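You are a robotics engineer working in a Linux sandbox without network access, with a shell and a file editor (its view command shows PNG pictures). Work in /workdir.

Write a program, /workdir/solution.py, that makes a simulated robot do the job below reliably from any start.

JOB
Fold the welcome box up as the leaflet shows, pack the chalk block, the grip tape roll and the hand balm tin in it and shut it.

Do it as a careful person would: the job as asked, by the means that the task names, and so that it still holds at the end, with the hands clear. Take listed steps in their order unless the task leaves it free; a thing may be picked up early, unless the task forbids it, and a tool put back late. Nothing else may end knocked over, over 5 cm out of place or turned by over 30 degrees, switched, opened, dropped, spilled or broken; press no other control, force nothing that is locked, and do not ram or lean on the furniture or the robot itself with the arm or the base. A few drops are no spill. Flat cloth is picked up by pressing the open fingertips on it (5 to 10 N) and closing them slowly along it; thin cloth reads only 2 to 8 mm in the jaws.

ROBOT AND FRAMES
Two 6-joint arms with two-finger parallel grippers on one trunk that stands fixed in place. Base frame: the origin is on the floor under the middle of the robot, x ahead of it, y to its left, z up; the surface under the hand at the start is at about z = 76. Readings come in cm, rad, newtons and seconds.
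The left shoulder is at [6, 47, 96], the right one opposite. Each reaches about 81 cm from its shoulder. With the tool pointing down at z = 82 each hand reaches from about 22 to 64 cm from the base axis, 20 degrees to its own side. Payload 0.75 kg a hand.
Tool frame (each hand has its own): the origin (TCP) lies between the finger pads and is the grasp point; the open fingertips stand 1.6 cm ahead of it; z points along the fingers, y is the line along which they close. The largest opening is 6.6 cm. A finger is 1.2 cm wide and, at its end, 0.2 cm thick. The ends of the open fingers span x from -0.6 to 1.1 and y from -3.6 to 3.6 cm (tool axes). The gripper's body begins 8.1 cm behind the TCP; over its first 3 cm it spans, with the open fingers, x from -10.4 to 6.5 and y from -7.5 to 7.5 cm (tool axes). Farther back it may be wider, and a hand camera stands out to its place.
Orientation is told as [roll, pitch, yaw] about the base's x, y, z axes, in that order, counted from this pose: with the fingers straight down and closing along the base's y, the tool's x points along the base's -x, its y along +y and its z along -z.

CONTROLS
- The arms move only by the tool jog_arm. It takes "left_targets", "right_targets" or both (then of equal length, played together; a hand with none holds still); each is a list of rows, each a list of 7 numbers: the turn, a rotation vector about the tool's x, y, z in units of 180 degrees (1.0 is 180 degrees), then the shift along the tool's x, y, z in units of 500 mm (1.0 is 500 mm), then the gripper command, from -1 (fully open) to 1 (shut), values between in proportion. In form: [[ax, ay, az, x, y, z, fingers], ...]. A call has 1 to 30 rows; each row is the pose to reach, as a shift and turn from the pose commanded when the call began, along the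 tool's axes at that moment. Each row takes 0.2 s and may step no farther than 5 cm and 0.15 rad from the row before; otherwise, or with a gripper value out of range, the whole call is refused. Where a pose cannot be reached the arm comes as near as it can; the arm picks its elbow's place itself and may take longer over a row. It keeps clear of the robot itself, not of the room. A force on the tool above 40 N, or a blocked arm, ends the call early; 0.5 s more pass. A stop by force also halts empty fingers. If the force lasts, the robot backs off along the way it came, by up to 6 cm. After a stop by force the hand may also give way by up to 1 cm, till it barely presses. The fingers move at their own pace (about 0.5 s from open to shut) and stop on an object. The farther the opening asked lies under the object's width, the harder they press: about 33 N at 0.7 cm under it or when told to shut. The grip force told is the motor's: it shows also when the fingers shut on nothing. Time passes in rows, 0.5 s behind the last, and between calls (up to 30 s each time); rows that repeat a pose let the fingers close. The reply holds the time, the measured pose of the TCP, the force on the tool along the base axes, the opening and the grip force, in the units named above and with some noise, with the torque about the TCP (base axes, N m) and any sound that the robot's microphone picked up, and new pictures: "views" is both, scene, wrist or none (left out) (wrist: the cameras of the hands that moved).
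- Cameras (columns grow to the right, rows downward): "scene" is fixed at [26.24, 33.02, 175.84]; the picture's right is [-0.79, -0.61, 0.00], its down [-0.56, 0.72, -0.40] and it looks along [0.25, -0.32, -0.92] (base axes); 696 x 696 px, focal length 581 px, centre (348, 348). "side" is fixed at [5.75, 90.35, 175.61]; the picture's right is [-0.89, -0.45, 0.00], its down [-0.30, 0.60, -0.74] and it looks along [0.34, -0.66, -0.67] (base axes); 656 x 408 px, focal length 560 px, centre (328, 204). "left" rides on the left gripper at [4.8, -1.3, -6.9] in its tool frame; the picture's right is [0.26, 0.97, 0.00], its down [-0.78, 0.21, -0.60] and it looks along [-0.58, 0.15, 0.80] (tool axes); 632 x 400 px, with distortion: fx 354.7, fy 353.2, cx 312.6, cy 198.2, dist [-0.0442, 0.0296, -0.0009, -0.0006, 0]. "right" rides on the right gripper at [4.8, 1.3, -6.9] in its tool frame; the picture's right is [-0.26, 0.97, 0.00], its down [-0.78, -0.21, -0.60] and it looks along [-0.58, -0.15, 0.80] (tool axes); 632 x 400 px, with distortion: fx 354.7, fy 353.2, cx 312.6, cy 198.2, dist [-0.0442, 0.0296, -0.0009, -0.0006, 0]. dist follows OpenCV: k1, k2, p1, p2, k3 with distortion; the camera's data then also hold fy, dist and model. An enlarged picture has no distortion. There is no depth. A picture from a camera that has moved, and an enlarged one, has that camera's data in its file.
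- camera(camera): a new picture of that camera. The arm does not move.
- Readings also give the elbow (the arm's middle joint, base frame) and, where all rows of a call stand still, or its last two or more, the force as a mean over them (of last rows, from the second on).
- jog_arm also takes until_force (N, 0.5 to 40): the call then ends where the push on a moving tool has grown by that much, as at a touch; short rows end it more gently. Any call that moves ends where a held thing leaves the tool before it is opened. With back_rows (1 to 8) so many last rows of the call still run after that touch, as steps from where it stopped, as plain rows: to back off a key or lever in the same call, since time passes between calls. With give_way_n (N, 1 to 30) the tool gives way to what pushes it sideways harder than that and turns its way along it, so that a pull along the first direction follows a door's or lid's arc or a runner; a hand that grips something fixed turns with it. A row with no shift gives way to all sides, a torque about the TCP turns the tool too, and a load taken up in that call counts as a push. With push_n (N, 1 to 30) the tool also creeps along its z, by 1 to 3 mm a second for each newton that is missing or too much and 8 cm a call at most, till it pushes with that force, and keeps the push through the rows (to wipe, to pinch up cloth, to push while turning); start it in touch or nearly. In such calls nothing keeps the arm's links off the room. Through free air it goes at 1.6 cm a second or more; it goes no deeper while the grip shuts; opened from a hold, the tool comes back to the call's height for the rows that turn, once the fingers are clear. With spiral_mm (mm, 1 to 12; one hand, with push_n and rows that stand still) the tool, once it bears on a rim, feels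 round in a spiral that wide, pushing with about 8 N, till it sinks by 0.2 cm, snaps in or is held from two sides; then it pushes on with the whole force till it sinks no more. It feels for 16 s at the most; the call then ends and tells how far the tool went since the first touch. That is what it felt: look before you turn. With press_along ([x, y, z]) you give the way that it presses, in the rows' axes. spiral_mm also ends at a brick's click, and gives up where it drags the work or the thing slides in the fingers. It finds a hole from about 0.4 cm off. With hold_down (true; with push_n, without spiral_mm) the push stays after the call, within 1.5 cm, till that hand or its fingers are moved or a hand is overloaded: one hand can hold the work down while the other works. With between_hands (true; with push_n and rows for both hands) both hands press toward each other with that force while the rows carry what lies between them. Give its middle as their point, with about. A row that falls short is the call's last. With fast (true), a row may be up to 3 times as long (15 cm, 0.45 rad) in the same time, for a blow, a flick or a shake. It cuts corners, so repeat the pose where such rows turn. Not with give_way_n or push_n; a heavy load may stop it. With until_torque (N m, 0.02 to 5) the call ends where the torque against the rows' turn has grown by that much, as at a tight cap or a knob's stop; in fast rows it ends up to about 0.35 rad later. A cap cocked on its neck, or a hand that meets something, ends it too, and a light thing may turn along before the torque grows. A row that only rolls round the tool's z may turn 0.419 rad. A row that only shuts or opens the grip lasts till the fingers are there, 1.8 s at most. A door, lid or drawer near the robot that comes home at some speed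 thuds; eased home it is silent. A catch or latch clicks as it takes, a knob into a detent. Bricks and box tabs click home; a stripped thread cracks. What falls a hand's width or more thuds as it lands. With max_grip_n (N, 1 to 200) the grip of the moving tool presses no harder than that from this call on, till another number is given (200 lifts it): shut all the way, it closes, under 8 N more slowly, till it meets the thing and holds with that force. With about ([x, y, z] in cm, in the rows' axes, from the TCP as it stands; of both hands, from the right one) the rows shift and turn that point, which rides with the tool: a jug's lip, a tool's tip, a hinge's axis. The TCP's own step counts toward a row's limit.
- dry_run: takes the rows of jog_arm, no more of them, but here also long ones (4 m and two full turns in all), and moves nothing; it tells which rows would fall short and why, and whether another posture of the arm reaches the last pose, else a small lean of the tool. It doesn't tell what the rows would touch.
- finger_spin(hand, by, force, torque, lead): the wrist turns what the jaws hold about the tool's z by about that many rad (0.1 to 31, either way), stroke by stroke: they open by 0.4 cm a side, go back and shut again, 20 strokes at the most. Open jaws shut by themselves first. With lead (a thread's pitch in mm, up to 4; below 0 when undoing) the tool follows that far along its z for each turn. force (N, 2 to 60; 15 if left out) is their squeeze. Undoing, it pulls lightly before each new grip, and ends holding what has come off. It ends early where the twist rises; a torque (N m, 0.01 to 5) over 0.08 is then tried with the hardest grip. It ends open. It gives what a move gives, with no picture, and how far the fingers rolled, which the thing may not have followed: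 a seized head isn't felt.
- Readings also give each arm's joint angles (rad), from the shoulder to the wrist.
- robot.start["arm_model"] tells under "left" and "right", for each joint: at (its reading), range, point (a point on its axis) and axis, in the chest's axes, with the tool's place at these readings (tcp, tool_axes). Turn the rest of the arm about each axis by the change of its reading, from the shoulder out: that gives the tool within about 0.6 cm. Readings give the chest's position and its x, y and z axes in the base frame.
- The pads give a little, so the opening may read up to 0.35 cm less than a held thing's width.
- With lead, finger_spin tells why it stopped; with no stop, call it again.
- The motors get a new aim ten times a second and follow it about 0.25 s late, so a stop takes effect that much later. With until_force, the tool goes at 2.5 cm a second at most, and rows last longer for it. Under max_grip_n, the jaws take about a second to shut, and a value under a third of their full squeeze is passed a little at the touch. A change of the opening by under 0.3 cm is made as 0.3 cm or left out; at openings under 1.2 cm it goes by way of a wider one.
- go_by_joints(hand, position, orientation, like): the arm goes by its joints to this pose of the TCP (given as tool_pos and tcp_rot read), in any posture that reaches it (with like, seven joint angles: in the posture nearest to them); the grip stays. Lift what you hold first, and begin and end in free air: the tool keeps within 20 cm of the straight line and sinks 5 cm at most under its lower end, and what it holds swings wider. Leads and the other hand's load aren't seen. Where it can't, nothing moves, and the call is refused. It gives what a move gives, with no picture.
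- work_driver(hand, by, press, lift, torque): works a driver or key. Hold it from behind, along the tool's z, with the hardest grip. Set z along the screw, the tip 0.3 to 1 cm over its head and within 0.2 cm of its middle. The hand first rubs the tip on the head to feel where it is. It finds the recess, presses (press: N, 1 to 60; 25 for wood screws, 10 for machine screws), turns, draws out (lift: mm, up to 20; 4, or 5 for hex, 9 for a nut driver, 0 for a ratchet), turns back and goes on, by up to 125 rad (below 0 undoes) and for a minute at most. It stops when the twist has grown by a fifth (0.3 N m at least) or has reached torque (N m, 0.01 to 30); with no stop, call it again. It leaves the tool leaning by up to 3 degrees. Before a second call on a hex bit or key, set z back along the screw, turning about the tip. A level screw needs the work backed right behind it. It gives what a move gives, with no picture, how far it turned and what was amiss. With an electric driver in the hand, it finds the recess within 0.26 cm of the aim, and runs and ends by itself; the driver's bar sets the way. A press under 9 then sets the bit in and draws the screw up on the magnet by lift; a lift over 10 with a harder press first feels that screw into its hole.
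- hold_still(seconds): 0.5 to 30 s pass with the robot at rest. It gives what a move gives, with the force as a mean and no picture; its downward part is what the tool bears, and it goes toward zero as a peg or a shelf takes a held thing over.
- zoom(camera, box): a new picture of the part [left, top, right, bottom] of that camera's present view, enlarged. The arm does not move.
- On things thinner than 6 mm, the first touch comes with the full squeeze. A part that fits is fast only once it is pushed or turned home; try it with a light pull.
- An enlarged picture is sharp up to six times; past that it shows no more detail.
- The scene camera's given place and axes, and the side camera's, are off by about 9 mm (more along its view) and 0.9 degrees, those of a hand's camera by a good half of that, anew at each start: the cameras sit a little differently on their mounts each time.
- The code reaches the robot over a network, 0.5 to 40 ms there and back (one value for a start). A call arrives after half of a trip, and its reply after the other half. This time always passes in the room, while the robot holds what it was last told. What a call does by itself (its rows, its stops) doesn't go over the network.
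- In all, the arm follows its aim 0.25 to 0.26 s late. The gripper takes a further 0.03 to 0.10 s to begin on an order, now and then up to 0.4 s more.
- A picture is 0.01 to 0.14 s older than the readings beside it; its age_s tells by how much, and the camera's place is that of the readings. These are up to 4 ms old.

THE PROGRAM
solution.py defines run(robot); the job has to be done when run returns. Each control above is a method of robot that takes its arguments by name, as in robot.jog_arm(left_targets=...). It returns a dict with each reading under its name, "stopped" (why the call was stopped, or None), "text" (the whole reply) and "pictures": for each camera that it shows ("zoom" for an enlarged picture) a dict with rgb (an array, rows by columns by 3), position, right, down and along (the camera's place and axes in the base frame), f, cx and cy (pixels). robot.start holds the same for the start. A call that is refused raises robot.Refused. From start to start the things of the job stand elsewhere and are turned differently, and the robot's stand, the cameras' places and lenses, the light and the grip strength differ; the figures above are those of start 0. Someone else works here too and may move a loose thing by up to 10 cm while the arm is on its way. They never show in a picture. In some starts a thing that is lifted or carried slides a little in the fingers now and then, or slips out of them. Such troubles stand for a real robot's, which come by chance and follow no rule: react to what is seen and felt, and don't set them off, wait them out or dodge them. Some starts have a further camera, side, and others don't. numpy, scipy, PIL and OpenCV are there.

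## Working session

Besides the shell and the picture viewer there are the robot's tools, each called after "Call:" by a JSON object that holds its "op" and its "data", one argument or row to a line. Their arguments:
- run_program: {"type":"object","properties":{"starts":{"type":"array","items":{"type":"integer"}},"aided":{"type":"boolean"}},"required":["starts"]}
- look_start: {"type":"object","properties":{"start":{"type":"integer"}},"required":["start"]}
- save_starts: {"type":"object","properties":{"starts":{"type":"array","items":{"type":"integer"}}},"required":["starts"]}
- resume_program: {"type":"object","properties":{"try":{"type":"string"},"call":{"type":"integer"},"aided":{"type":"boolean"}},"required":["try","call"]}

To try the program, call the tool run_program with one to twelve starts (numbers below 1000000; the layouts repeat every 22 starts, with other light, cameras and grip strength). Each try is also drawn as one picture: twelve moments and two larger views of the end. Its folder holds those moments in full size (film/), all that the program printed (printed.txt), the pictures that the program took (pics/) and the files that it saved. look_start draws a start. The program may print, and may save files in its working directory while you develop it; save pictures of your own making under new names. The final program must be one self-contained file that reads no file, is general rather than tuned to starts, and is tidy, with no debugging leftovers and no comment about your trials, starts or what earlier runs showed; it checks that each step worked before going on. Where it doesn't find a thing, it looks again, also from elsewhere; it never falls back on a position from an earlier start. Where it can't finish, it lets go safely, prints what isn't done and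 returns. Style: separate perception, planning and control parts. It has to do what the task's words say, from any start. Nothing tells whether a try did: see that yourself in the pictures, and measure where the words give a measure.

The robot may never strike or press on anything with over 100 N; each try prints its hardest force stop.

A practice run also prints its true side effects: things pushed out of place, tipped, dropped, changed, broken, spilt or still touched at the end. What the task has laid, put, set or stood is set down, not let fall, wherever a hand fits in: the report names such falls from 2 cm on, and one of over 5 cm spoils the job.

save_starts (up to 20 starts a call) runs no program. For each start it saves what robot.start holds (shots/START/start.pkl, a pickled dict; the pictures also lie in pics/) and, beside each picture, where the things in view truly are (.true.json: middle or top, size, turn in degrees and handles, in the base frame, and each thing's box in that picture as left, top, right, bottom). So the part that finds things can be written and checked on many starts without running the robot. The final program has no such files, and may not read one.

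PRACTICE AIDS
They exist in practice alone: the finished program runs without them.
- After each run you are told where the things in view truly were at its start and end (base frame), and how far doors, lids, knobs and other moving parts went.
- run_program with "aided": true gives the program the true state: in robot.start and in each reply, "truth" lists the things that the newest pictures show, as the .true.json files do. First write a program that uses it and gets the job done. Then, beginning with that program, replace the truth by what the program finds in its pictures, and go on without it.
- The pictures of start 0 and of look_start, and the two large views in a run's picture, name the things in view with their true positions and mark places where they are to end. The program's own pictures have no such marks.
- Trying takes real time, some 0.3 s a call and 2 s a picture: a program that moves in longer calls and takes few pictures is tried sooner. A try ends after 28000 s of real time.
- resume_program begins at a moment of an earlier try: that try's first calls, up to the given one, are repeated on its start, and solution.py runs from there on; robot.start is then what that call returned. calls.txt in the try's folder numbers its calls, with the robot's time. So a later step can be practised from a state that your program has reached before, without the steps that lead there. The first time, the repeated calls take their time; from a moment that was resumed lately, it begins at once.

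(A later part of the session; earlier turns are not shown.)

```bash
cd /workdir && ls && wc -l a_geo.py b_see.py c_plan.py d_hand.py e_job.py dev.py e.py mk.py && cat e.py && cat mk.py && cat dev.py | head -150
```

```text
a_geo.py
b_see.py
b_see_old.py
bends.py
c.sh
c_plan.py
cal0.py
crop.py
d_hand.py
dev.py
e.py
e_job.py
e_roll.py
e_shut.py
fin.sh
fit0.py
fitarm.py
geo.py
lg.sh
lib0.py
lib1.py
log.txt
mk.py
mk.sh
montage.py
old
p.py
pics
pin.py
pin2.py
plot.py
rect.py
runs
sh.sh
shots
sm.sh
solution.py
start0
sub.py
t2.py
t3.py
t_clear.py
t_col.py
t_data.py
t_find.py
t_force.py
t_force2.py
t_force3.py
t_g3.py
t_goods.py
t_goods2.py
t_log.py
t_obs.py
t_pin.py
t_plan.py
t_reach.py
t_rep.py
t_see.py
t_shut.py
top.py
v
   334 a_geo.py
   487 b_see.py
   454 c_plan.py
   155 d_hand.py
   507 e_job.py
   149 dev.py
     7 e.py
     8 mk.py
  2101 total
def trial(job):
    global pinning
    old = pinning
    pinning = lambda box, tilt, inward=0.0: old(box, tilt, inward + OFF)
    job.raise_back(); overview(job)
    if job.box.angles['back'] < 40: job.shut(); overview(job)
OFF = 1.2
import sys, base64, zlib
parts = ['a_geo.py', 'b_see.py', 'c_plan.py', 'd_hand.py', 'e_job.py']
s = '\n'.join(open(p).read() for p in parts)
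if sys.argv[1:] != ['final']:
    s += open('dev.py').read() + '\n\n' + open('e.py').read()
    if len(sys.argv) > 2:
        s += '\nRESUME_AT = %s\nRESUME = %r\n' % (sys.argv[-1], base64.b64encode(zlib.compress(open('%s/s%03d.pkl' % (sys.argv[1], int(sys.argv[2])), 'rb').read())).decode())
open('solution.py', 'w').write(s); compile(s, 'solution.py', 'exec')

# ---------------- development harness ----------------
import pickle, base64, zlib
np.set_printoptions(precision=2, suppress=True, linewidth=200)
TRUE = {'left side': 'left side', 'right side': 'right side', 'front wall': 'front', 'wall top': 'top', 'inner wall': 'inner',
        'back wall': 'back', 'lid': 'lid', 'lid flap': 'flap', 'left lid wing': 'left wing', 'right lid wing': 'right wing'}
SHORT = {n: (''.join(w[0] for w in n.split()) if ' ' in n else n) for n in FLAPS}
import builtins
LOG = open('log.txt', 'w')
def print(*a, **k): builtins.print(*a, file=LOG, flush=True, **k)
class Spy:
    def __init__(s, robot, n=0):
        s.t = 0; s.gaps = {}; s.r, s.start, s.Refused, s.n, s.last, s.log = robot, robot.start, robot.Refused, n, robot.start, []
    def __getattr__(s, k):
        f = getattr(s.r, k)
        def call(**kw):
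            r = s.last = f(**kw); s.n += 1; s.t = r.get('t', s.t)
            if 'left_grip_width' in r: s.gaps = {a: b for a, b in r.items() if a not in ('pictures', 'truth', 'text')}
            for l in r['text'].split('\n'):
                if not l.startswith(('t:', 'left_', 'right_', 'chest', 'left joints allow', 'right joints allow', 'stops so far')) and l.strip() and k not in ('camera', 'zoom'): print('  >>', s.n, l[:220])
            return r
        return call
def true_angles(r):
    return {TRUE.get(t['name'][12:], t['name'][12:]): t['now'] for t in r.get('truth', []) if 'now' in t and t['name'].startswith('welcome')}
def fmt(a): return ' '.join('%s=%.0f' % (SHORT[k], v) for k, v in a.items() if abs(v) > 1.5)
KEEP = [True]
_observe = Tracker.observe
def observe(self, view):
    self.drawing = None; camera = view.camera
    if KEEP[0]: pickle.dump((self.state, self.cover, self.strayed, self.loose, SPY.last, {h: m.__dict__ for h, m in self.models.items()}, SPY.gaps), open('o%03d.pkl' % SPY.n, 'wb'))
    def tip(): return (self.models[camera].tip(view.joints)[0] - self.box.origin) @ self.box.axes
    t0 = tip() if camera == 'right' else 0
    ok = _observe(self, view); moved = ' d%s' % (tip() - t0) if camera == 'right' else ''; im = view.rgb[:, :, ::-1].copy(); r = SPY.last
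    if self.drawing:
        for u, s, m in zip(*self.drawing[:3]):
            if s: cv2.circle(im, (int(u[0] + .5), int(u[1] + .5)), 1, (0, 255, 0) if m else (0, 0, 255), -1)
    cv2.imwrite('k%03d.jpg' % SPY.n, im)
    tb = [t for t in r.get('truth', []) if t['name'] == 'welcome box']
    print('%d t%.0f see %s %s %s' % (SPY.n, SPY.t, camera, ('ok' if ok else 'FAIL') + moved, np.sum(list(self.support.values()), 0)), self.state[self.POSE].round(1),
          ' '.join('%s=%.0f%s' % (SHORT[k], v, '?' if self.doubt(k) > 3 else '') for k, v in self.box.angles.items() if abs(v) > 1.5),
          *(['| true', tb[0]['centre'][:2], tb[0]['yaw'], 'tilt%s' % tb[0]['tilt'] if tb[0]['tilt'] else ''] if tb else []), fmt(true_angles(r)))
    return ok
Tracker.observe = observe
_follow = Hand.follow
VERBOSE = [True]
def follow(self, steps, pace=1.0, wait=0, **o):
    ok = _follow(self, steps, pace, wait, **o); r = self.reply
    SPY.log.append((self.name, self.q, self.band, self.force, self.aim, self.model.read_joints(r), r[self.name + '_wrist_force'], r[self.name + '_moment']))
    if VERBOSE[0] and pace < 3: print('   %d %s lag' % (SPY.n, self.name[0]), self.lag, 'F', r[self.name + '_wrist_force'], 'w', self.gap, 'gf', self.squeeze)
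    return ok
Hand.follow = follow
def note(self, what, cam='left'):
    r = SPY.camera(camera=cam); cv2.imwrite('k%03d.jpg' % SPY.n, r['pictures'][cam]['rgb'][:, :, ::-1].copy())
    tb = [t for t in r.get('truth', []) if t['name'] == 'welcome box']
    print('%d note %s' % (SPY.n, what), *([tb[0]['centre'], tb[0]['yaw'], tb[0]['tilt']] if tb else []), fmt(true_angles(r)))
Job.note = note
def overview(job, what='', rad=20):
    c = SPY.start['pictures']['scene'] if 'scene' in SPY.start.get('pictures', {}) else job.scene0
    X = job.box.at(0, 2, 3); P = picture_pose(c); l = (X - P[0]) @ P[1]; u = l[:2] / l[2] * c['f'] + c['cx']; k = c['f'] * rad / norm(X - c['position'])
    r = SPY.zoom(camera='scene', box=[int(max(0, u[0] - k)), int(max(0, u[1] - k)), int(min(696, u[0] + k)), int(min(696, u[1] + k))])
    cv2.imwrite('k%03d.jpg' % SPY.n, r['pictures']['zoom']['rgb'][:, :, ::-1].copy())
    print('%d over %s' % (SPY.n, what), fmt(true_angles(r)))
def save(job, tag):
    keep = [(o, o.robot) for o in (job, job.left, job.right)]
    for o, _ in keep: o.robot = None
    reps = job.left.reply, job.right.reply
    for h in (job.left, job.right): h.reply = {k: v for k, v in h.reply.items() if k not in ('pictures', 'truth')}
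    job.tracker.drawing = None
    def plain(o): return {k: ({n: (*g.place, g.yaw) for n, g in v.items()} if k == 'goods' else v) for k, v in o.__dict__.items() if k not in ('model', 'models', 'left', 'right', 'tracker', 'robot') and not callable(v)}
    pickle.dump([plain(o) for o in (job, job.left, job.right, job.left.model, job.right.model, job.tracker)], open('s%03d.pkl' % SPY.n, 'wb'))
    for o, r in keep: o.robot = r
    job.left.reply, job.right.reply = reps
    if tag: print('== SAVED', SPY.n, tag)
def begin(robot):
    global SPY
    SPY = Spy(robot, globals().get('RESUME_AT', 0))
    if 'RESUME' not in globals():
        job = Job(SPY); job.scene0 = {k: v for k, v in robot.start['pictures']['scene'].items() if k != 'rgb'}; return job
    objs = [c.__new__(c) for c in (Job, Hand, Hand, ArmModel, ArmModel, Tracker)]
    for o, d in zip(objs, pickle.loads(zlib.decompress(base64.b64decode(RESUME)))): o.__dict__.update(d)
    job, l, r, lm, rm, tr = objs
    job.left, job.right, job.tracker, l.model, r.model, tr.models = l, r, tr, lm, rm, {'left': lm, 'right': rm}
    job.robot = l.robot = r.robot = SPY
    for h in (l, r): h.__dict__.setdefault('jarred', False); h.__dict__.setdefault('parked', False); h.__dict__.setdefault('clicks', 0)
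    job.goods = {n: Good(n, *v) for n, v in job.__dict__.get('goods', {}).items()}
    tr.__dict__.setdefault('locked', ()); job.__dict__.setdefault('fallen', set())
    t = truth_box(job); off = {k: round(v - job.box.angles[k]) for k, v in t.angles.items() if abs(v - job.box.angles[k]) > 6 and k not in ('top', 'inner')}
    print('resume off', t.origin - job.box.origin, round(t.yaw - job.box.yaw), off)
    if not globals().get('LAX') and (off or norm(t.origin - job.box.origin) > 1.8): raise SystemExit('diverged')
    return job
_run = run
def whole(job):
    global Job
    cls = Job; Job = lambda robot: job
    try: _run(job.robot)
    finally: Job = cls
def run(robot):
    job = begin(robot)
    try: trial(job)
    except Exception:
        import traceback; print(traceback.format_exc()[-900:])
    finally: pickle.dump(SPY.log, open('log.pkl', 'wb'))
def probe(job, jaws, n, tag=''):
    hand = job.left; a, m = hand.actual, hand.meant
    r = SPY.camera(camera='left'); cv2.imwrite('k%03d.jpg' % SPY.n, r['pictures']['left']['rgb'][:, :, ::-1].copy())
    t = [t for t in r['truth'] if t['name'] == 'welcome box']; c = np.array(t[0]['centre']) if t else np.zeros(3)
    if not hasattr(jaws, 'c0'): jaws.c0 = c
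    y = a.axes[:, 1] * np.sign(a.axes[:, 1] @ jaws.out); A = a.tip - y * hand.gap / 2 - jaws.pivot; B = a.tip + y * hand.gap / 2 - jaws.pivot
    print('  %d %s A %.2f %.2f B %.2f %.2f tl %.1f w %.2f/%.2f gf %.1f Fz %.0f box %.1f' % (SPY.n, tag, A @ jaws.out, A[2] + .15, B @ jaws.out, B[2] + .15,
          np.degrees(turn_vector(a.axes @ m.axes.T) @ jaws.axis), hand.gap, hand.opening, hand.squeeze, hand.reply['left_wrist_force'][2], (c - jaws.c0) @ jaws.out), fmt({k: v for k, v in true_angles(r).items() if k in n}))

def truth_box(job):
    """the true box in the estimate's frame (dev only)"""
    ang, tb = {}, None
    for cam in ('scene', 'left'):
        r = SPY.camera(camera=cam); ang.update(true_angles(r))
        tb = next((t for t in r.get('truth', []) if t['name'] == 'welcome box'), tb)
    return Box(tb['centre'][0] + 0.8, tb['centre'][1], tb['yaw'], {**job.box.angles, **ang})
def resync(job):
    for h in (job.left, job.right):
        h.reply = SPY.start; h.opening = OPEN; h.place_by_joints(*h.model.read_pose(SPY.start))
    job.tracker.expect(truth_box(job), 0.5, stirred=1.0); job.inspect(job.box.at(0, -3))
_inspect = Job.inspect
def inspect(self, *a, **k):
    _inspect(self, *a, **k); save(self, None)
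Job.inspect = inspect
def multi(job, what, cams=('side', 'scene', 'left'), names=('back', 'lid', 'flap', 'left wing', 'right wing', 'top')):
    ang, tb = {}, None
    for cam in cams:
        r = SPY.camera(camera=cam); ang.update(true_angles(r))
        tb = next((t for t in r.get('truth', []) if t['name'] == 'welcome box'), tb)
        if cam == cams[0]: n = SPY.n; cv2.imwrite('k%03d.jpg' % n, r['pictures'][cam]['rgb'][:, :, ::-1].copy())
    print('%d note %s' % (n, what), *([tb['centre'], tb['yaw'], tb['tilt']] if tb else []), ' '.join('%s=%.0f' % (SHORT[k], ang[k]) for k in names if k in ang))
Job.multi = multi

_attempt = Job.attempt
def attempt(self, stage):
    print('== STAGE', stage.__name__, SPY.n, 't%.0f' % SPY.t); save(self, None) if self.left.aim else 0
    return _attempt(self, stage)
Job.attempt = attempt
_sight = Job.sight
def sight(self, view, name, near, spread, *more):
    g = _sight(self, view, name, near, spread, *more); im = view.rgb[:, :, ::-1].copy()
    t = [t for t in SPY.last.get('truth', []) if t['name'] == name]
    if g: cv2.polylines(im, [np.round(cv2.convexHull(view.project(self.tracker.pose_of(view), g.corners).astype('f4')) * 16).astype('i4')], True, (0, 255, 0), 1, cv2.LINE_AA, 4)
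    cv2.imwrite('g%03d%s.jpg' % (SPY.n, name[0]), im); pickle.dump((view.rgb, view.hidden, view.focal, view.centre, self.tracker.pose_of(view), near, spread), open('g%03d%s.pkl' % (SPY.n, name[0]), 'wb'))
    print(SPY.n, 'sight', view.camera, name[:5], *((g.place, '%.0f' % g.yaw + ' RIM' * g.on_rim, 'box', ((g.place - self.box.origin) @ self.box.axes)[:2]) if g else ('NONE',)), *(('| true', t[0]['centre'], t[0]['yaw'], t[0]['tilt'] or '') if t else ()))
    return g
Job.sight = sight
```

```bash
cd /workdir && cat e_job.py
```

```text
# ----------------------------------------------------------------------------------------------
# Control: looking
# ----------------------------------------------------------------------------------------------

class Lookout:
    """Takes the cameras to where they are needed, and keeps what is known of the box and the goods."""

    VIEWS = {'left': ((0, 10, 0), (-90, 5, 30), (90, 5, -30), (0, -15, 0), (-90, 5, -30), (90, 5, 30), (0, 30, 0)),
             'right': ((0, -15, 0), (-90, 5, 45), (90, 5, -45), (-45, -15, 30), (45, -15, -30), (0, -35, 0))}

    def __init__(self, robot):
        self.robot = robot
        self.left, self.right = Hand(robot, 'left'), Hand(robot, 'right')
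        self.tracker = Tracker({'left': self.left.model, 'right': self.right.model}, Box(45, 20, 0))
        self.clutter, self.goods, self.fallen = None, {}, set()

    @property
    def box(self):
        return self.tracker.box

    @property
    def clear_height(self):
        return max(self.box.height + 3, TABLE + 9)

    def view(self, camera, reply=None):
        return self.tracker.view_of(camera, self.robot.camera(camera=camera)['pictures'][camera], reply)

    def overview(self):
        self.left.park()
        self.right.park()
        return self.view('scene')

    def view_by(self, hand, pose):
        (self.right if hand is self.left else self.left).park()
        hand.travel(pose, self.clear_height, wait=1)
        return self.view(hand.name, hand.reply)

    def survey(self):
        """Finds the flat blank, and what else is on the table."""
        for _ in range(3):
            view = self.overview()
            self.tracker.expect(TableMap(view, view.given).find(self.box, np.arange(-180, 180, 4.0)))
            if self.tracker.observe(view):
                break
        self.clutter = TableMap(view, self.tracker.pose_of(view)).clutter(self.box)

    def calibrate(self, hand, target):
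        """Looks at the box from many sides, which shows how far the hand truly is from where it is read."""
        seen = 0
        for twist, lean, roll in self.VIEWS[hand.name]:
            pose = view_from(hand.model, self.box.at(*target), twist, 24, lean, roll, self.box.height + 3)
            seen += bool(pose) and self.tracker.observe(self.view_by(hand, pose))
        if seen < 2:
            raise Trouble('the %s hand does not make out the box' % hand.name)

    def inspect(self, target, *names, lean=10):
        """Looks at a point of the box, from ever other places, until the box and these creases are made out."""
        hand, seen = self.left, False
        local = (target - self.box.origin) @ self.box.axes
        for twist in (0, -80, 80, None, 0, -40, 40, -120):
            if twist is None:
                seen = seen or self.relocate()
                continue
            pose = view_from(hand.model, self.box.at(*local), twist, 26, lean, lowest=self.box.height + 3)
            if pose and self.tracker.observe(self.view_by(hand, pose)):
                seen = True
                if all(self.tracker.doubt(name) < 2 for name in names):
                    return
        if not seen or any(self.tracker.doubt(name) > 5 for name in names):
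            raise Trouble('the box is not made out')

    def approach(self, hand, step, distance):
        """Stops short of a step and looks from there, since an arm's errors are known best in a posture that it looked from."""
        self.tracker.observe(self.view_by(hand, step.withdrawn(distance, OPEN)))

    def relocate(self):
        """Seeks the box all round where it should be; tells whether it is found."""
        self.tracker.expect(self.box, 7.0, stirred=2.0)
        return self.tracker.observe(self.overview())

    def others(self, name):
        return [good for good in self.goods.values() if good.name != name]

    def sight(self, view, name, near, spread, barred=()):
        """Seeks a good in a picture, but not where another one is, and notes where it is. Unless it stays near where it
        was, it may lie on the board or on the table."""
        finder = GoodsFinder(view, self.tracker.pose_of(view))
        terms = spread, [*barred, *(other.place for other in self.others(name))], name in self.fallen
        good = finder.find(name, near, *terms)
        if good and name in self.goods and (over_box(self.box, good) or norm(good.place - near) > 2.5):
            level = TABLE + (CARD if over_box(self.box, good) else BOARD / 2 * (near[2] > TABLE))
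            good = finder.find(name, np.append(near[:2], level), *terms)
        if good:
            self.goods[name] = good
        return good

    def seek(self, *names, doubted=()):
        """Finds goods where they were last, or else anywhere that an arm reaches: from above, then with each hand.
        What the view from above shows at a doubted place is passed over."""
        overview = self.overview()
        for name in names:
            near = self.goods[name].place if name in self.goods else np.array([42.0, -5.0, TABLE + BOARD])
            spots = ((self.right, *near[:2]), (self.left, *self.box.origin[:2]), (self.right, 36, -8), (self.right, 52, -12),
                     (self.left, 36, 8), (self.left, 52, 12))
            poses = [(hand, view_from(hand.model, np.array([max(x, 36), y, TABLE]), 0, 32, lowest=self.box.height + 3))
                     for hand, x, y in spots]
            if not self.sight(overview, name, near, 28, doubted) and not any(
                    self.sight(self.view_by(hand, pose), name, near, 28) for hand, pose in poses if pose):
                raise Trouble('the %s is not found' % name)


# ----------------------------------------------------------------------------------------------
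# Control: the job
# ----------------------------------------------------------------------------------------------

SIDES = 'left side', 'right side'
LOCKED = {'front': 89.5, 'top': 88, 'inner': 92, 'left side': 89.3, 'right side': 89.3, 'left front ear': 90, 'right front ear': 90}


class Job(Lookout):

    def tow(self, name, x, y, yaw):
        """Takes the box by a side wall, which that also stands up, and slides it to about this place."""
        hand = self.left
        route = [self.box] + slide_route(self.clutter, self.box, self.box.moved(x, y, yaw), hand.model.shoulder)
        setting, held = easiest(hand.model, [towing(route, name, facing) for facing in (1, -1)], lambda plan: plan[1])
        hand.travel(setting[0], self.box.height + 2)
        hand.follow(setting[1:], pace=1.5)
        hand.follow(held[:1], wait=3, max_grip_n=20)
        hand.follow(held[1:], pace=1.5)
        hand.let_go(2.4, 5)
        self.tracker.expect(route[-1], 1.5, stirred=2.0)
        self.inspect(self.box.at(0, 3))

    def drag_nearer(self):
        hand, box = self.left, self.box
        nearer = box.origin + 8 * unit((hand.model.shoulder - box.origin) * [1, 1, 0])
        route = [box] + slide_route(self.clutter, box, box.moved(*nearer[:2], box.yaw), hand.model.shoulder)
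        setting, along = dragging(route, hand.model.shoulder)
        hand.travel(setting[0], box.height + 5)
        hand.follow(setting[1:] + along, wait=1)
        hand.let_go(OPEN, 4)
        self.tracker.expect(route[-1], 3.0, stirred=1.0)
        self.inspect(self.box.at(0, 3))

    def keep_at(self, x, y, yaw, slack):
        """Tows the box to this place unless it is within so many cm of it."""
        for _ in range(2):
            if norm(self.box.origin[:2] - (x, y)) + abs(wrap(self.box.yaw - yaw)) / 4 <= slack:
                return
            self.tow(max(SIDES, key=lambda name: min(self.box.angles[name], 65)), x, y, yaw)
            slack += 4

    def stroke(self, setting, stroke, pinching=False, dwell=0):
        """Sets a tip down, bends a flap, and comes back as far as the flap springs back; tells whether nothing stopped it."""
        hand, steps = self.left, list(stroke.values())
        hand.travel(setting[0], self.box.height + 2)
        if pinching:
            whole = (hand.follow(setting[1:], pace=0.4, wait=1) and hand.grip(0, wait=5, max_grip_n=8)
                     and hand.follow([step.using(0) for step in steps]))
        else:
            whole = (hand.follow(setting[1:2], pace=1.5) and hand.follow(setting[2:] + steps[:1], pace=0.5, wait=2, max_grip_n=8)
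                     and hand.follow([step for angle, step in stroke.items() if angle < 100] or steps[:1], pace=0.5)
                     and hand.follow([step for angle, step in stroke.items() if angle >= 100] or steps[-1:], pace=0.5, wait=1,
                                     max_grip_n=20))
        self.note('bent to %.0f' % max(stroke))
        if whole and (hand.gap > 4 or not pinching):
            if dwell:
                self.robot.hold_still(seconds=dwell)
            back = [step.using(force=step.force / 3) for angle, step in stroke.items() if angle > 0.55 * max(stroke) - 12]
            hand.follow(back[::-2])
        hand.let_go(min(hand.gap + 0.8, OPEN))
        return whole

    def fold_flap(self, name, least, top, dwell=8, place=None):
        """Bends a flap as far as the top angle, again and again, until it rests at the least angle or more. The outer
        tip is raised after a pinch in which the blank slid, and lowered after one in which it missed the edge."""
        model, stops, dip = self.left.model, 0, 0.0
        for _ in range(10):
            if self.box.angles[name] >= least:
                return
            if place:
                self.keep_at(*place)
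            rest = self.box.angles[name]
            jaws = easiest_stance(model, self.box, [name], rest < 8)
            firm = max(firmness(jaws, model.shoulder, rest < 8) - 3 * stops, 8)
            if rest < 8:
                overhang = max(4.75 * cosd(self.box.angles['top']), 0) if name == 'front' else 0.0
                whole = self.stroke(*pinch(jaws, SHAPES[name], max(rest, 0), overhang, firm, dip), pinching=True)
            else:
                whole = self.stroke(*sweep(jaws, SHAPES[name], rest, top, firm), dwell=dwell)
            self.tracker.expect(self.box, 1.0, [((name,), 0, 110)] + [(('top',), 55, 105)] * (name == 'front'), 1.0)
            self.inspect(jaws.pivot - 3 * jaws.out, name)
            slid = (jaws.pivot - self.box.crease(name)[0]) @ jaws.out > 0.5
            stops, dip = stops + (not whole), dip + whole * (-0.7 if slid else 0.9)
        if self.box.angles[name] < least - 4:
            raise Trouble('the %s does not stay up' % name)

    def fold_ear(self, name, least, top, dwell=0):
        for _ in range(4):
            if self.box.angles[name] >= least:
                return
            plans = [ear_sweep(self.box, name, facing, self.box.angles[name], top) for facing in (1, -1)]
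            self.stroke(*easiest(self.left.model, plans), dwell=dwell)
            self.tracker.expect(self.box, 1.0, [((name,), 0, 110)], 2.0)
            self.inspect(self.box.crease(name)[0], name)
        if self.box.angles[name] < least - 4:
            raise Trouble('the %s does not stay in' % name)

    def find_blank(self):
        self.survey()
        self.tracker.lock({'inner': 0})
        self.calibrate(self.left, (0, 3))

    def fold_sides(self):
        """One side is raised where the blank lies; it is the handle by which the blank comes to a free place."""
        model = self.left.model
        if max(self.box.angles[name] for name in SIDES) < 45:
            for _ in range(2):
                if max(ease(model, sweeping(jaws)) for jaws in stances(self.box, SIDES)) < 0.18:
                    self.drag_nearer()
            self.fold_flap(easiest_stance(model, self.box, SIDES).name, 45, 146)
        self.keep_at(42, 30, 0, 3)
        for name in SIDES:
            self.fold_flap(name, 80, 146, place=(41, 30, 0, 8))

    def fold_ears(self):
        for name in ('left front ear', 'left back ear', 'right front ear', 'right back ear'):
            self.keep_at(41, 30, 0, 8)
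            self.fold_ear(name, 65, 145)

    def fold_front(self):
        """The crease below the wall's top is bent while the card still lies flat, where the table backs it."""
        if self.box.angles['front'] < 8:
            self.fold_flap('top', 76, 172, place=(40, 34, 0, 10))
        self.fold_flap('front', 42, 92, place=(40, 37, 0, 11))

    def roll_over(self):
        for name in SIDES:
            self.tow(name, 40, 22, 5)
        self.calibrate(self.right, (0, 0))
        for _ in range(3):
            if not self.left.clicks and self.press_inner_wall():
                for along in (4.5, -4.5, 4.5, -4.5):
                    if self.left.clicks < 2:
                        self.seat_tabs(Jaws(self.box, 'front', 1, 0, along), True)
            if self.left.clicks:
                self.tracker.lock(LOCKED)
                self.tracker.expect(self.box, 1.0, stirred=2.0)
                return self.inspect(self.box.at(0, 0))
            self.tracker.lock({})
            self.tracker.expect(self.box, 1.5, [(('front',), 35, 92), (('top',), 60, 100), (('inner',), 0, 105)], 3.0)
            self.inspect(self.box.at(0, -5), 'front')
            self.keep_at(40, 22, 5, 2.5)
        raise Trouble('the tabs do not click home')

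    def press_inner_wall(self):
        """The left hand holds the front wall up, the right presses the inner wall over the ears, the left takes it home.
        Tells whether the inner wall came down."""
        left, right, box = self.left, self.right, self.box
        jaws = Jaws(box, 'front', 1, 20, -2.3)
        (setting, holding), (around, squeeze) = holding_up(jaws, box.angles['front']), squeezing(box, jaws)
        pressing = easiest(right.model, [pressing_over(box, tilt, lean) for tilt in range(10, 50, 5) for lean in (25, 32)])
        left.park()
        right.travel(pressing[0].withdrawn(9, 0), TABLE + 18)
        left.travel(setting[0], box.height + 2)
        left.follow(setting[1:2], pace=1.5)
        left.follow(setting[2:] + holding[:1], pace=0.5, wait=2, max_grip_n=8)
        left.follow(holding, pace=0.5, wait=1); self.note('held')
        right.follow(pressing, pace=0.3, wait=1); self.note('pressing')
        left.let_go(OPEN, 5)
        left.travel(around[0], TABLE + 7)
        self.note('above')
        left.follow(around[1:2], pace=0.4, wait=1, max_grip_n=200); self.note('wide')
        left.follow(around[2:] + squeeze[:2], pace=0.3, wait=1); self.note('on it')
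        right.follow([pressing[-1].withdrawn(12)], pace=1.5)
        for step in squeeze[2:]:
            if left.lag[2] > 0.9:
                left.let_go(left.gap + 1)
                return False
            left.follow([step], pace=0.3, wait=1)
        self.note('down')
        return self.seat_tabs(jaws)

    def seat_tabs(self, jaws, anew=False):
        """Squeezes the double wall at its foot and rocks it, so that the tabs drop into their slots as it is let go.
        Tells whether the jaws closed on both walls."""
        hand = self.left
        if anew:
            around = jaws.middle(-0.3, 0.3, 90, 3.5)
            hand.travel(around.withdrawn(6), TABLE + 7)
            hand.follow([around])
        hand.grip(0, wait=6, max_grip_n=200)
        for rocks in range(5):
            if rocks >= 2 and hand.gap < 0.9:
                break
            for roll in (6, 0):
                hand.follow([jaws.middle(0.2 - hand.gap / 2, 0.25 + hand.gap / 2 * sind(roll), 90 - roll, 0)], pace=0.3, wait=2)
        self.note('squeezed %.2f' % hand.gap)
        closed = 0.6 < hand.gap < 1.3
        hand.grip(hand.gap + 0.8)
        hand.let_go(hand.gap + 1.4)
        return closed

    def fold_lid_flaps(self):
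        self.fold_flap('right wing', 86, 150, place=(42, 26, -3, 4))
        self.fold_flap('left wing', 86, 150, place=(45, 26, -8, 4))
        self.fold_flap('flap', 50, 112, 0, (44, 25, -5, 6))

    def pin_down(self):
        """The right hand presses on the front wall, and begins again if it slips off. Returns the step above the wall."""
        hand = self.right
        tilt = easiest(hand.model, range(35, 60, 5), lambda tilt: pinning(self.box, tilt), 0.2)
        for inward in (0, 0.4, 0.7, -0.4):
            self.approach(hand, pinning(self.box, tilt)[0], 8)
            above, on, pressing = pinning(self.box, tilt, inward)
            hand.follow([above], pace=1.5)
            if hand.follow([on], pace=0.25, wait=1) and hand.follow([pressing], wait=3) and hand.lag[2] > -0.7:
                return above
            hand.let_go(on.opening, 8)
            self.tracker.expect(self.box, 0.7)
        raise Trouble('the right hand slips off the front wall')

    def raise_back(self):
        """The right hand holds the box down while the left lifts the lid by its flap."""
        left, right = self.left, self.right
        for _ in range(2):
            for name in ('left back ear', 'right back ear'):
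                if self.box.angles['back'] < 15 and self.box.angles[name] < 82:
                    self.keep_at(43, 26, -5, 5)
                    self.fold_ear(name, 83, 150, 8)
            self.keep_at(41, 20, -12, 2)
            above, box = self.pin_down(), self.box
            setting, lift, crease = easiest(left.model, [lifting(box, facing, lean) for lean in (25, 15) for facing in (-1, 1)])
            left.travel(setting[0], box.height + 4)
            left.follow(setting[1:])
            left.follow(lift[:1], wait=4, max_grip_n=20)
            if left.follow(lift, wait=1):
                self.note('raised')
                self.robot.hold_still(seconds=8)
                left.follow(crease[:9], wait=5); self.note('creased')
                left.follow(crease[9:], wait=1)
            left.let_go(3.0)
            right.follow([above, above.withdrawn(9)], pace=1.5)
            self.tracker.expect(box.bent({'back': 46, 'lid': 25}), 0.7, [(('back',), 0, 70), (('lid',), 0, 60)], 2.0)
            self.inspect(box.at(0, 5, 4), 'back', 'lid')
            if self.box.angles['back'] > 35 and self.box.closure > 60:
                return
        if self.box.angles['back'] < 18 or self.box.closure < 50:
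            raise Trouble('the back wall does not stay up')

    def carry(self, hand, name, tilts, place, facing, height):
        """Looks at a good from close by, takes it and sets it down at a place; one that stands on its rim is only laid flat.
        Tells whether it was set down."""
        was = self.goods[name]
        way = easiest(hand.model, grasps(hand.model, was, self.others(name), self.box, tilts),
                      lambda way: carrying(was.place, place, facing, height, *way), 0.15)
        good = self.sight(self.view_by(hand, carrying(was.place, place, facing, height, *way)[0]), name, was.place, 12)
        if good is None or norm(good.place - was.place) > 2.5:
            return False
        if good.on_rim:
            hand.follow(toppling(good, *way[:2]), pace=0.5)
            self.note('toppled', hand.name)
            return False
        turned, opening = wrap(4 * (good.yaw - was.yaw)) / 4 * (name == CHALK), way[2]
        _, held, above, laid = carrying(good.place, place, facing, height, way[0] + turned, *way[1:])
        hand.follow([held.withdrawn(5, opening), held.using(opening)], wait=1)
        width = 4.0 if name == CHALK else 4.5
        if hand.lag[2] < 0.8 and hand.grip(0, wait=6, max_grip_n=15) and hand.gap > width - 0.4:
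            self.note('taken', hand.name)
            self.goods[name] = Good(name, *(good.place + place) / 2)
            if hand.travel(above, above.tip[2]) and hand.gap > 2.0 and hand.follow([laid], pace=0.8, wait=1):
                hand.settle(laid)
                self.note('laid', hand.name)
                self.goods[name], opening = Good(name, *place, facing + 90 * (hand.gap > 4.4)), hand.gap + 1.0
                hand.grip(opening)
                hand.let_go(opening, 7)
                return True
        self.fallen.add(name)
        hand.let_go(opening, 7)
        return False

    def pack(self, name):
        """The left hand packs a good; what lies beyond its reach the right hand brings nearer first."""
        left, right = self.left, self.right
        for _ in range(8):
            good, others = self.goods[name], self.others(name)
            if packed(self.box, good):
                return
            if max(ease(left.model, [gripping(good.place, *way[:2]).withdrawn(back) for back in (0, 8)])
                   for way in grasps(left.model, good, others, self.box, (10, 25))) < 0.12:
                spot = handover_place(self.clutter, self.box, others + [good], (left.model.shoulder, right.model.shoulder))
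                if self.carry(right, name, (10, 20, 30, 40), spot, atan2d(*(spot - left.model.shoulder)[1::-1]) + 90, 4.6):
                    continue
            else:
                slot = slot_for(self.box, name, [other for other in others if over_box(self.box, other)])
                if self.carry(left, name, (10, 18, 25), slot, self.box.yaw, 5.6):
                    self.tracker.expect(self.box, 0.5, stirred=1.0)
                    self.inspect(self.box.at(0, 1))
                    if self.sight(self.view('left', left.reply), name, slot, 9):
                        continue
            self.seek(name, doubted=[good.place] * (self.goods[name] is good))
        raise Trouble('the %s is not in the box' % name)

    def pack_all(self):
        self.seek(TIN, ROLL, CHALK)
        for name in (CHALK, ROLL, TIN):
            self.pack(name)

    def shut(self):
        """A lid that stands ajar shows best from low down, against the table."""
        swung = [(('back',), 42, 87), (('lid',), 20, 95), (('flap',), 40, 85)]
        for lever in (2.0, 1.6, 2.3, 1.8):
            if self.box.closure < 110:
                self.keep_at(41, 20, -12, 6)
            box = self.box
            self.lower_lid(lever)
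            self.tracker.expect(box.bent({'back': 87, 'lid': 95, 'flap': 85}), 0.8, swung, 2.0)
            self.inspect(box.at(0, 0, 4), 'lid', lean=-20)
            if self.box.closure > 177:
                return
            self.tracker.expect(self.box, 0.8, swung)
            self.inspect(box.at(0, 0, 4), 'lid')
        raise Trouble('the lid does not stay shut')

    def lower_lid(self, lever):
        """The left hand brings the lid down against the right, which then tucks the flap in and presses the lid home."""
        left, right = self.left, self.right
        tilt = easiest(right.model, (40, 45, 50, 55), lambda tilt: steps_in(tucking(lowered(self.box, 0 * UP), tilt, lever)), 0.2)
        self.approach(right, touching(self.box, tilt, -6.0, 6.0), 7)
        box = self.box
        setting, stroke = easiest(left.model, [cupping(box, facing, lean) for lean in (0, 15, -15, 30, -30) for facing in (-1, 1)])
        stop = [touching(box, tilt, y, 3.2) for y in (-8.5, -7.35)]
        left.travel(setting[0], box.height + 3)
        right.follow(stop, wait=1)
        left.follow(setting[1:], pace=1.5)
        left.follow(stroke[:3], pace=0.6, wait=1); self.note('lid 62')
        tuck, guide, press = tucking(lowered(box, left.lag), tilt, lever)
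        away = stop[0].shifted(-2.5 * box.axes[:, 1])
        right.follow([stop[0], away, away.shifted((tuck[0].tip - away.tip) * UP), tuck[0]], pace=1.5)
        right.follow(tuck[1:], pace=0.4, wait=1); self.note('flap in', 'right')
        for guiding, lowering in zip(guide, stroke[3:]):
            right.follow([guiding], pace=0.4, wait=1)
            left.follow([lowering], pace=0.4, wait=1); self.note('lowered', 'right')
        right.settle(guide[-1], 0.8); self.note('settled', 'right')
        tucked = right.actual.tip[2] < guide[-1].tip[2] + 0.7
        if tucked:
            left.follow(stroke[-2:-1], pace=0.4, wait=2); self.note('deeper', 'right')
        right.follow([guide[-1].shifted(-1.2 * box.axes[:, 1]), guide[-1].withdrawn(4)], pace=0.6)
        if tucked:
            left.follow(stroke[-1:], pace=0.4, wait=2); self.note('off', 'right')
            right.follow(press, pace=0.6, wait=1)
            right.settle(press[-1]); self.note('pressed', 'right')
            self.robot.hold_still(seconds=8)
        else:
            right.follow(stop[:1])
            left.follow(stroke[2::-1])
        left.let_go(OPEN, 12)
        right.follow([right.meant.shifted(3 * UP), press[0].withdrawn(8)])

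    def recover(self):
        """Lets go of everything and finds out afresh how the box lies."""
        for hand in (self.left, self.right):
            if not hand.parked and hand.aim:
                hand.let_go(min(hand.gap + 1.5, OPEN))
        self.tracker.expect(self.box, 1.5, stirred=4.0)
        self.inspect(self.box.at(0, 0))

    def attempt(self, stage):
        """Does a stage of the job, beginning it again after trouble; returns what kept it from being done, if anything."""
        trouble = None
        for _ in range(3):
            try:
                if trouble and self.clutter is not None:
                    self.recover()
                return stage()
            except (Trouble, self.robot.Refused) as new:
                trouble = new
                self.note('TROUBLE %s' % new)
        return trouble

    def withdraw(self):
        for hand in (self.left, self.right):
            with contextlib.suppress(Trouble, self.robot.Refused):
                if not hand.parked and hand.aim and hand.squeeze > 3:
                    hand.let_go(OPEN)
                hand.park()

    def note(self, what, camera='left'):
        pass


def run(robot):
    job = Job(robot)
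    stages = [('finding the blank', job.find_blank), ('folding up the sides', job.fold_sides),
              ('folding in the ears', job.fold_ears), ('folding up the front wall', job.fold_front),
              ('rolling the inner wall over', job.roll_over), ("creasing the lid's wings and flap", job.fold_lid_flaps),
              ('folding up the back wall', job.raise_back), ('packing the goods', job.pack_all), ('shutting the box', job.shut)]
    while stages:
        trouble = job.attempt(stages[0][1])
        if trouble:
            print('Stopped, as %s. Not done: %s.' % (trouble, '; '.join(what for what, _ in stages)))
            break
        stages.pop(0)
    job.withdraw()
```

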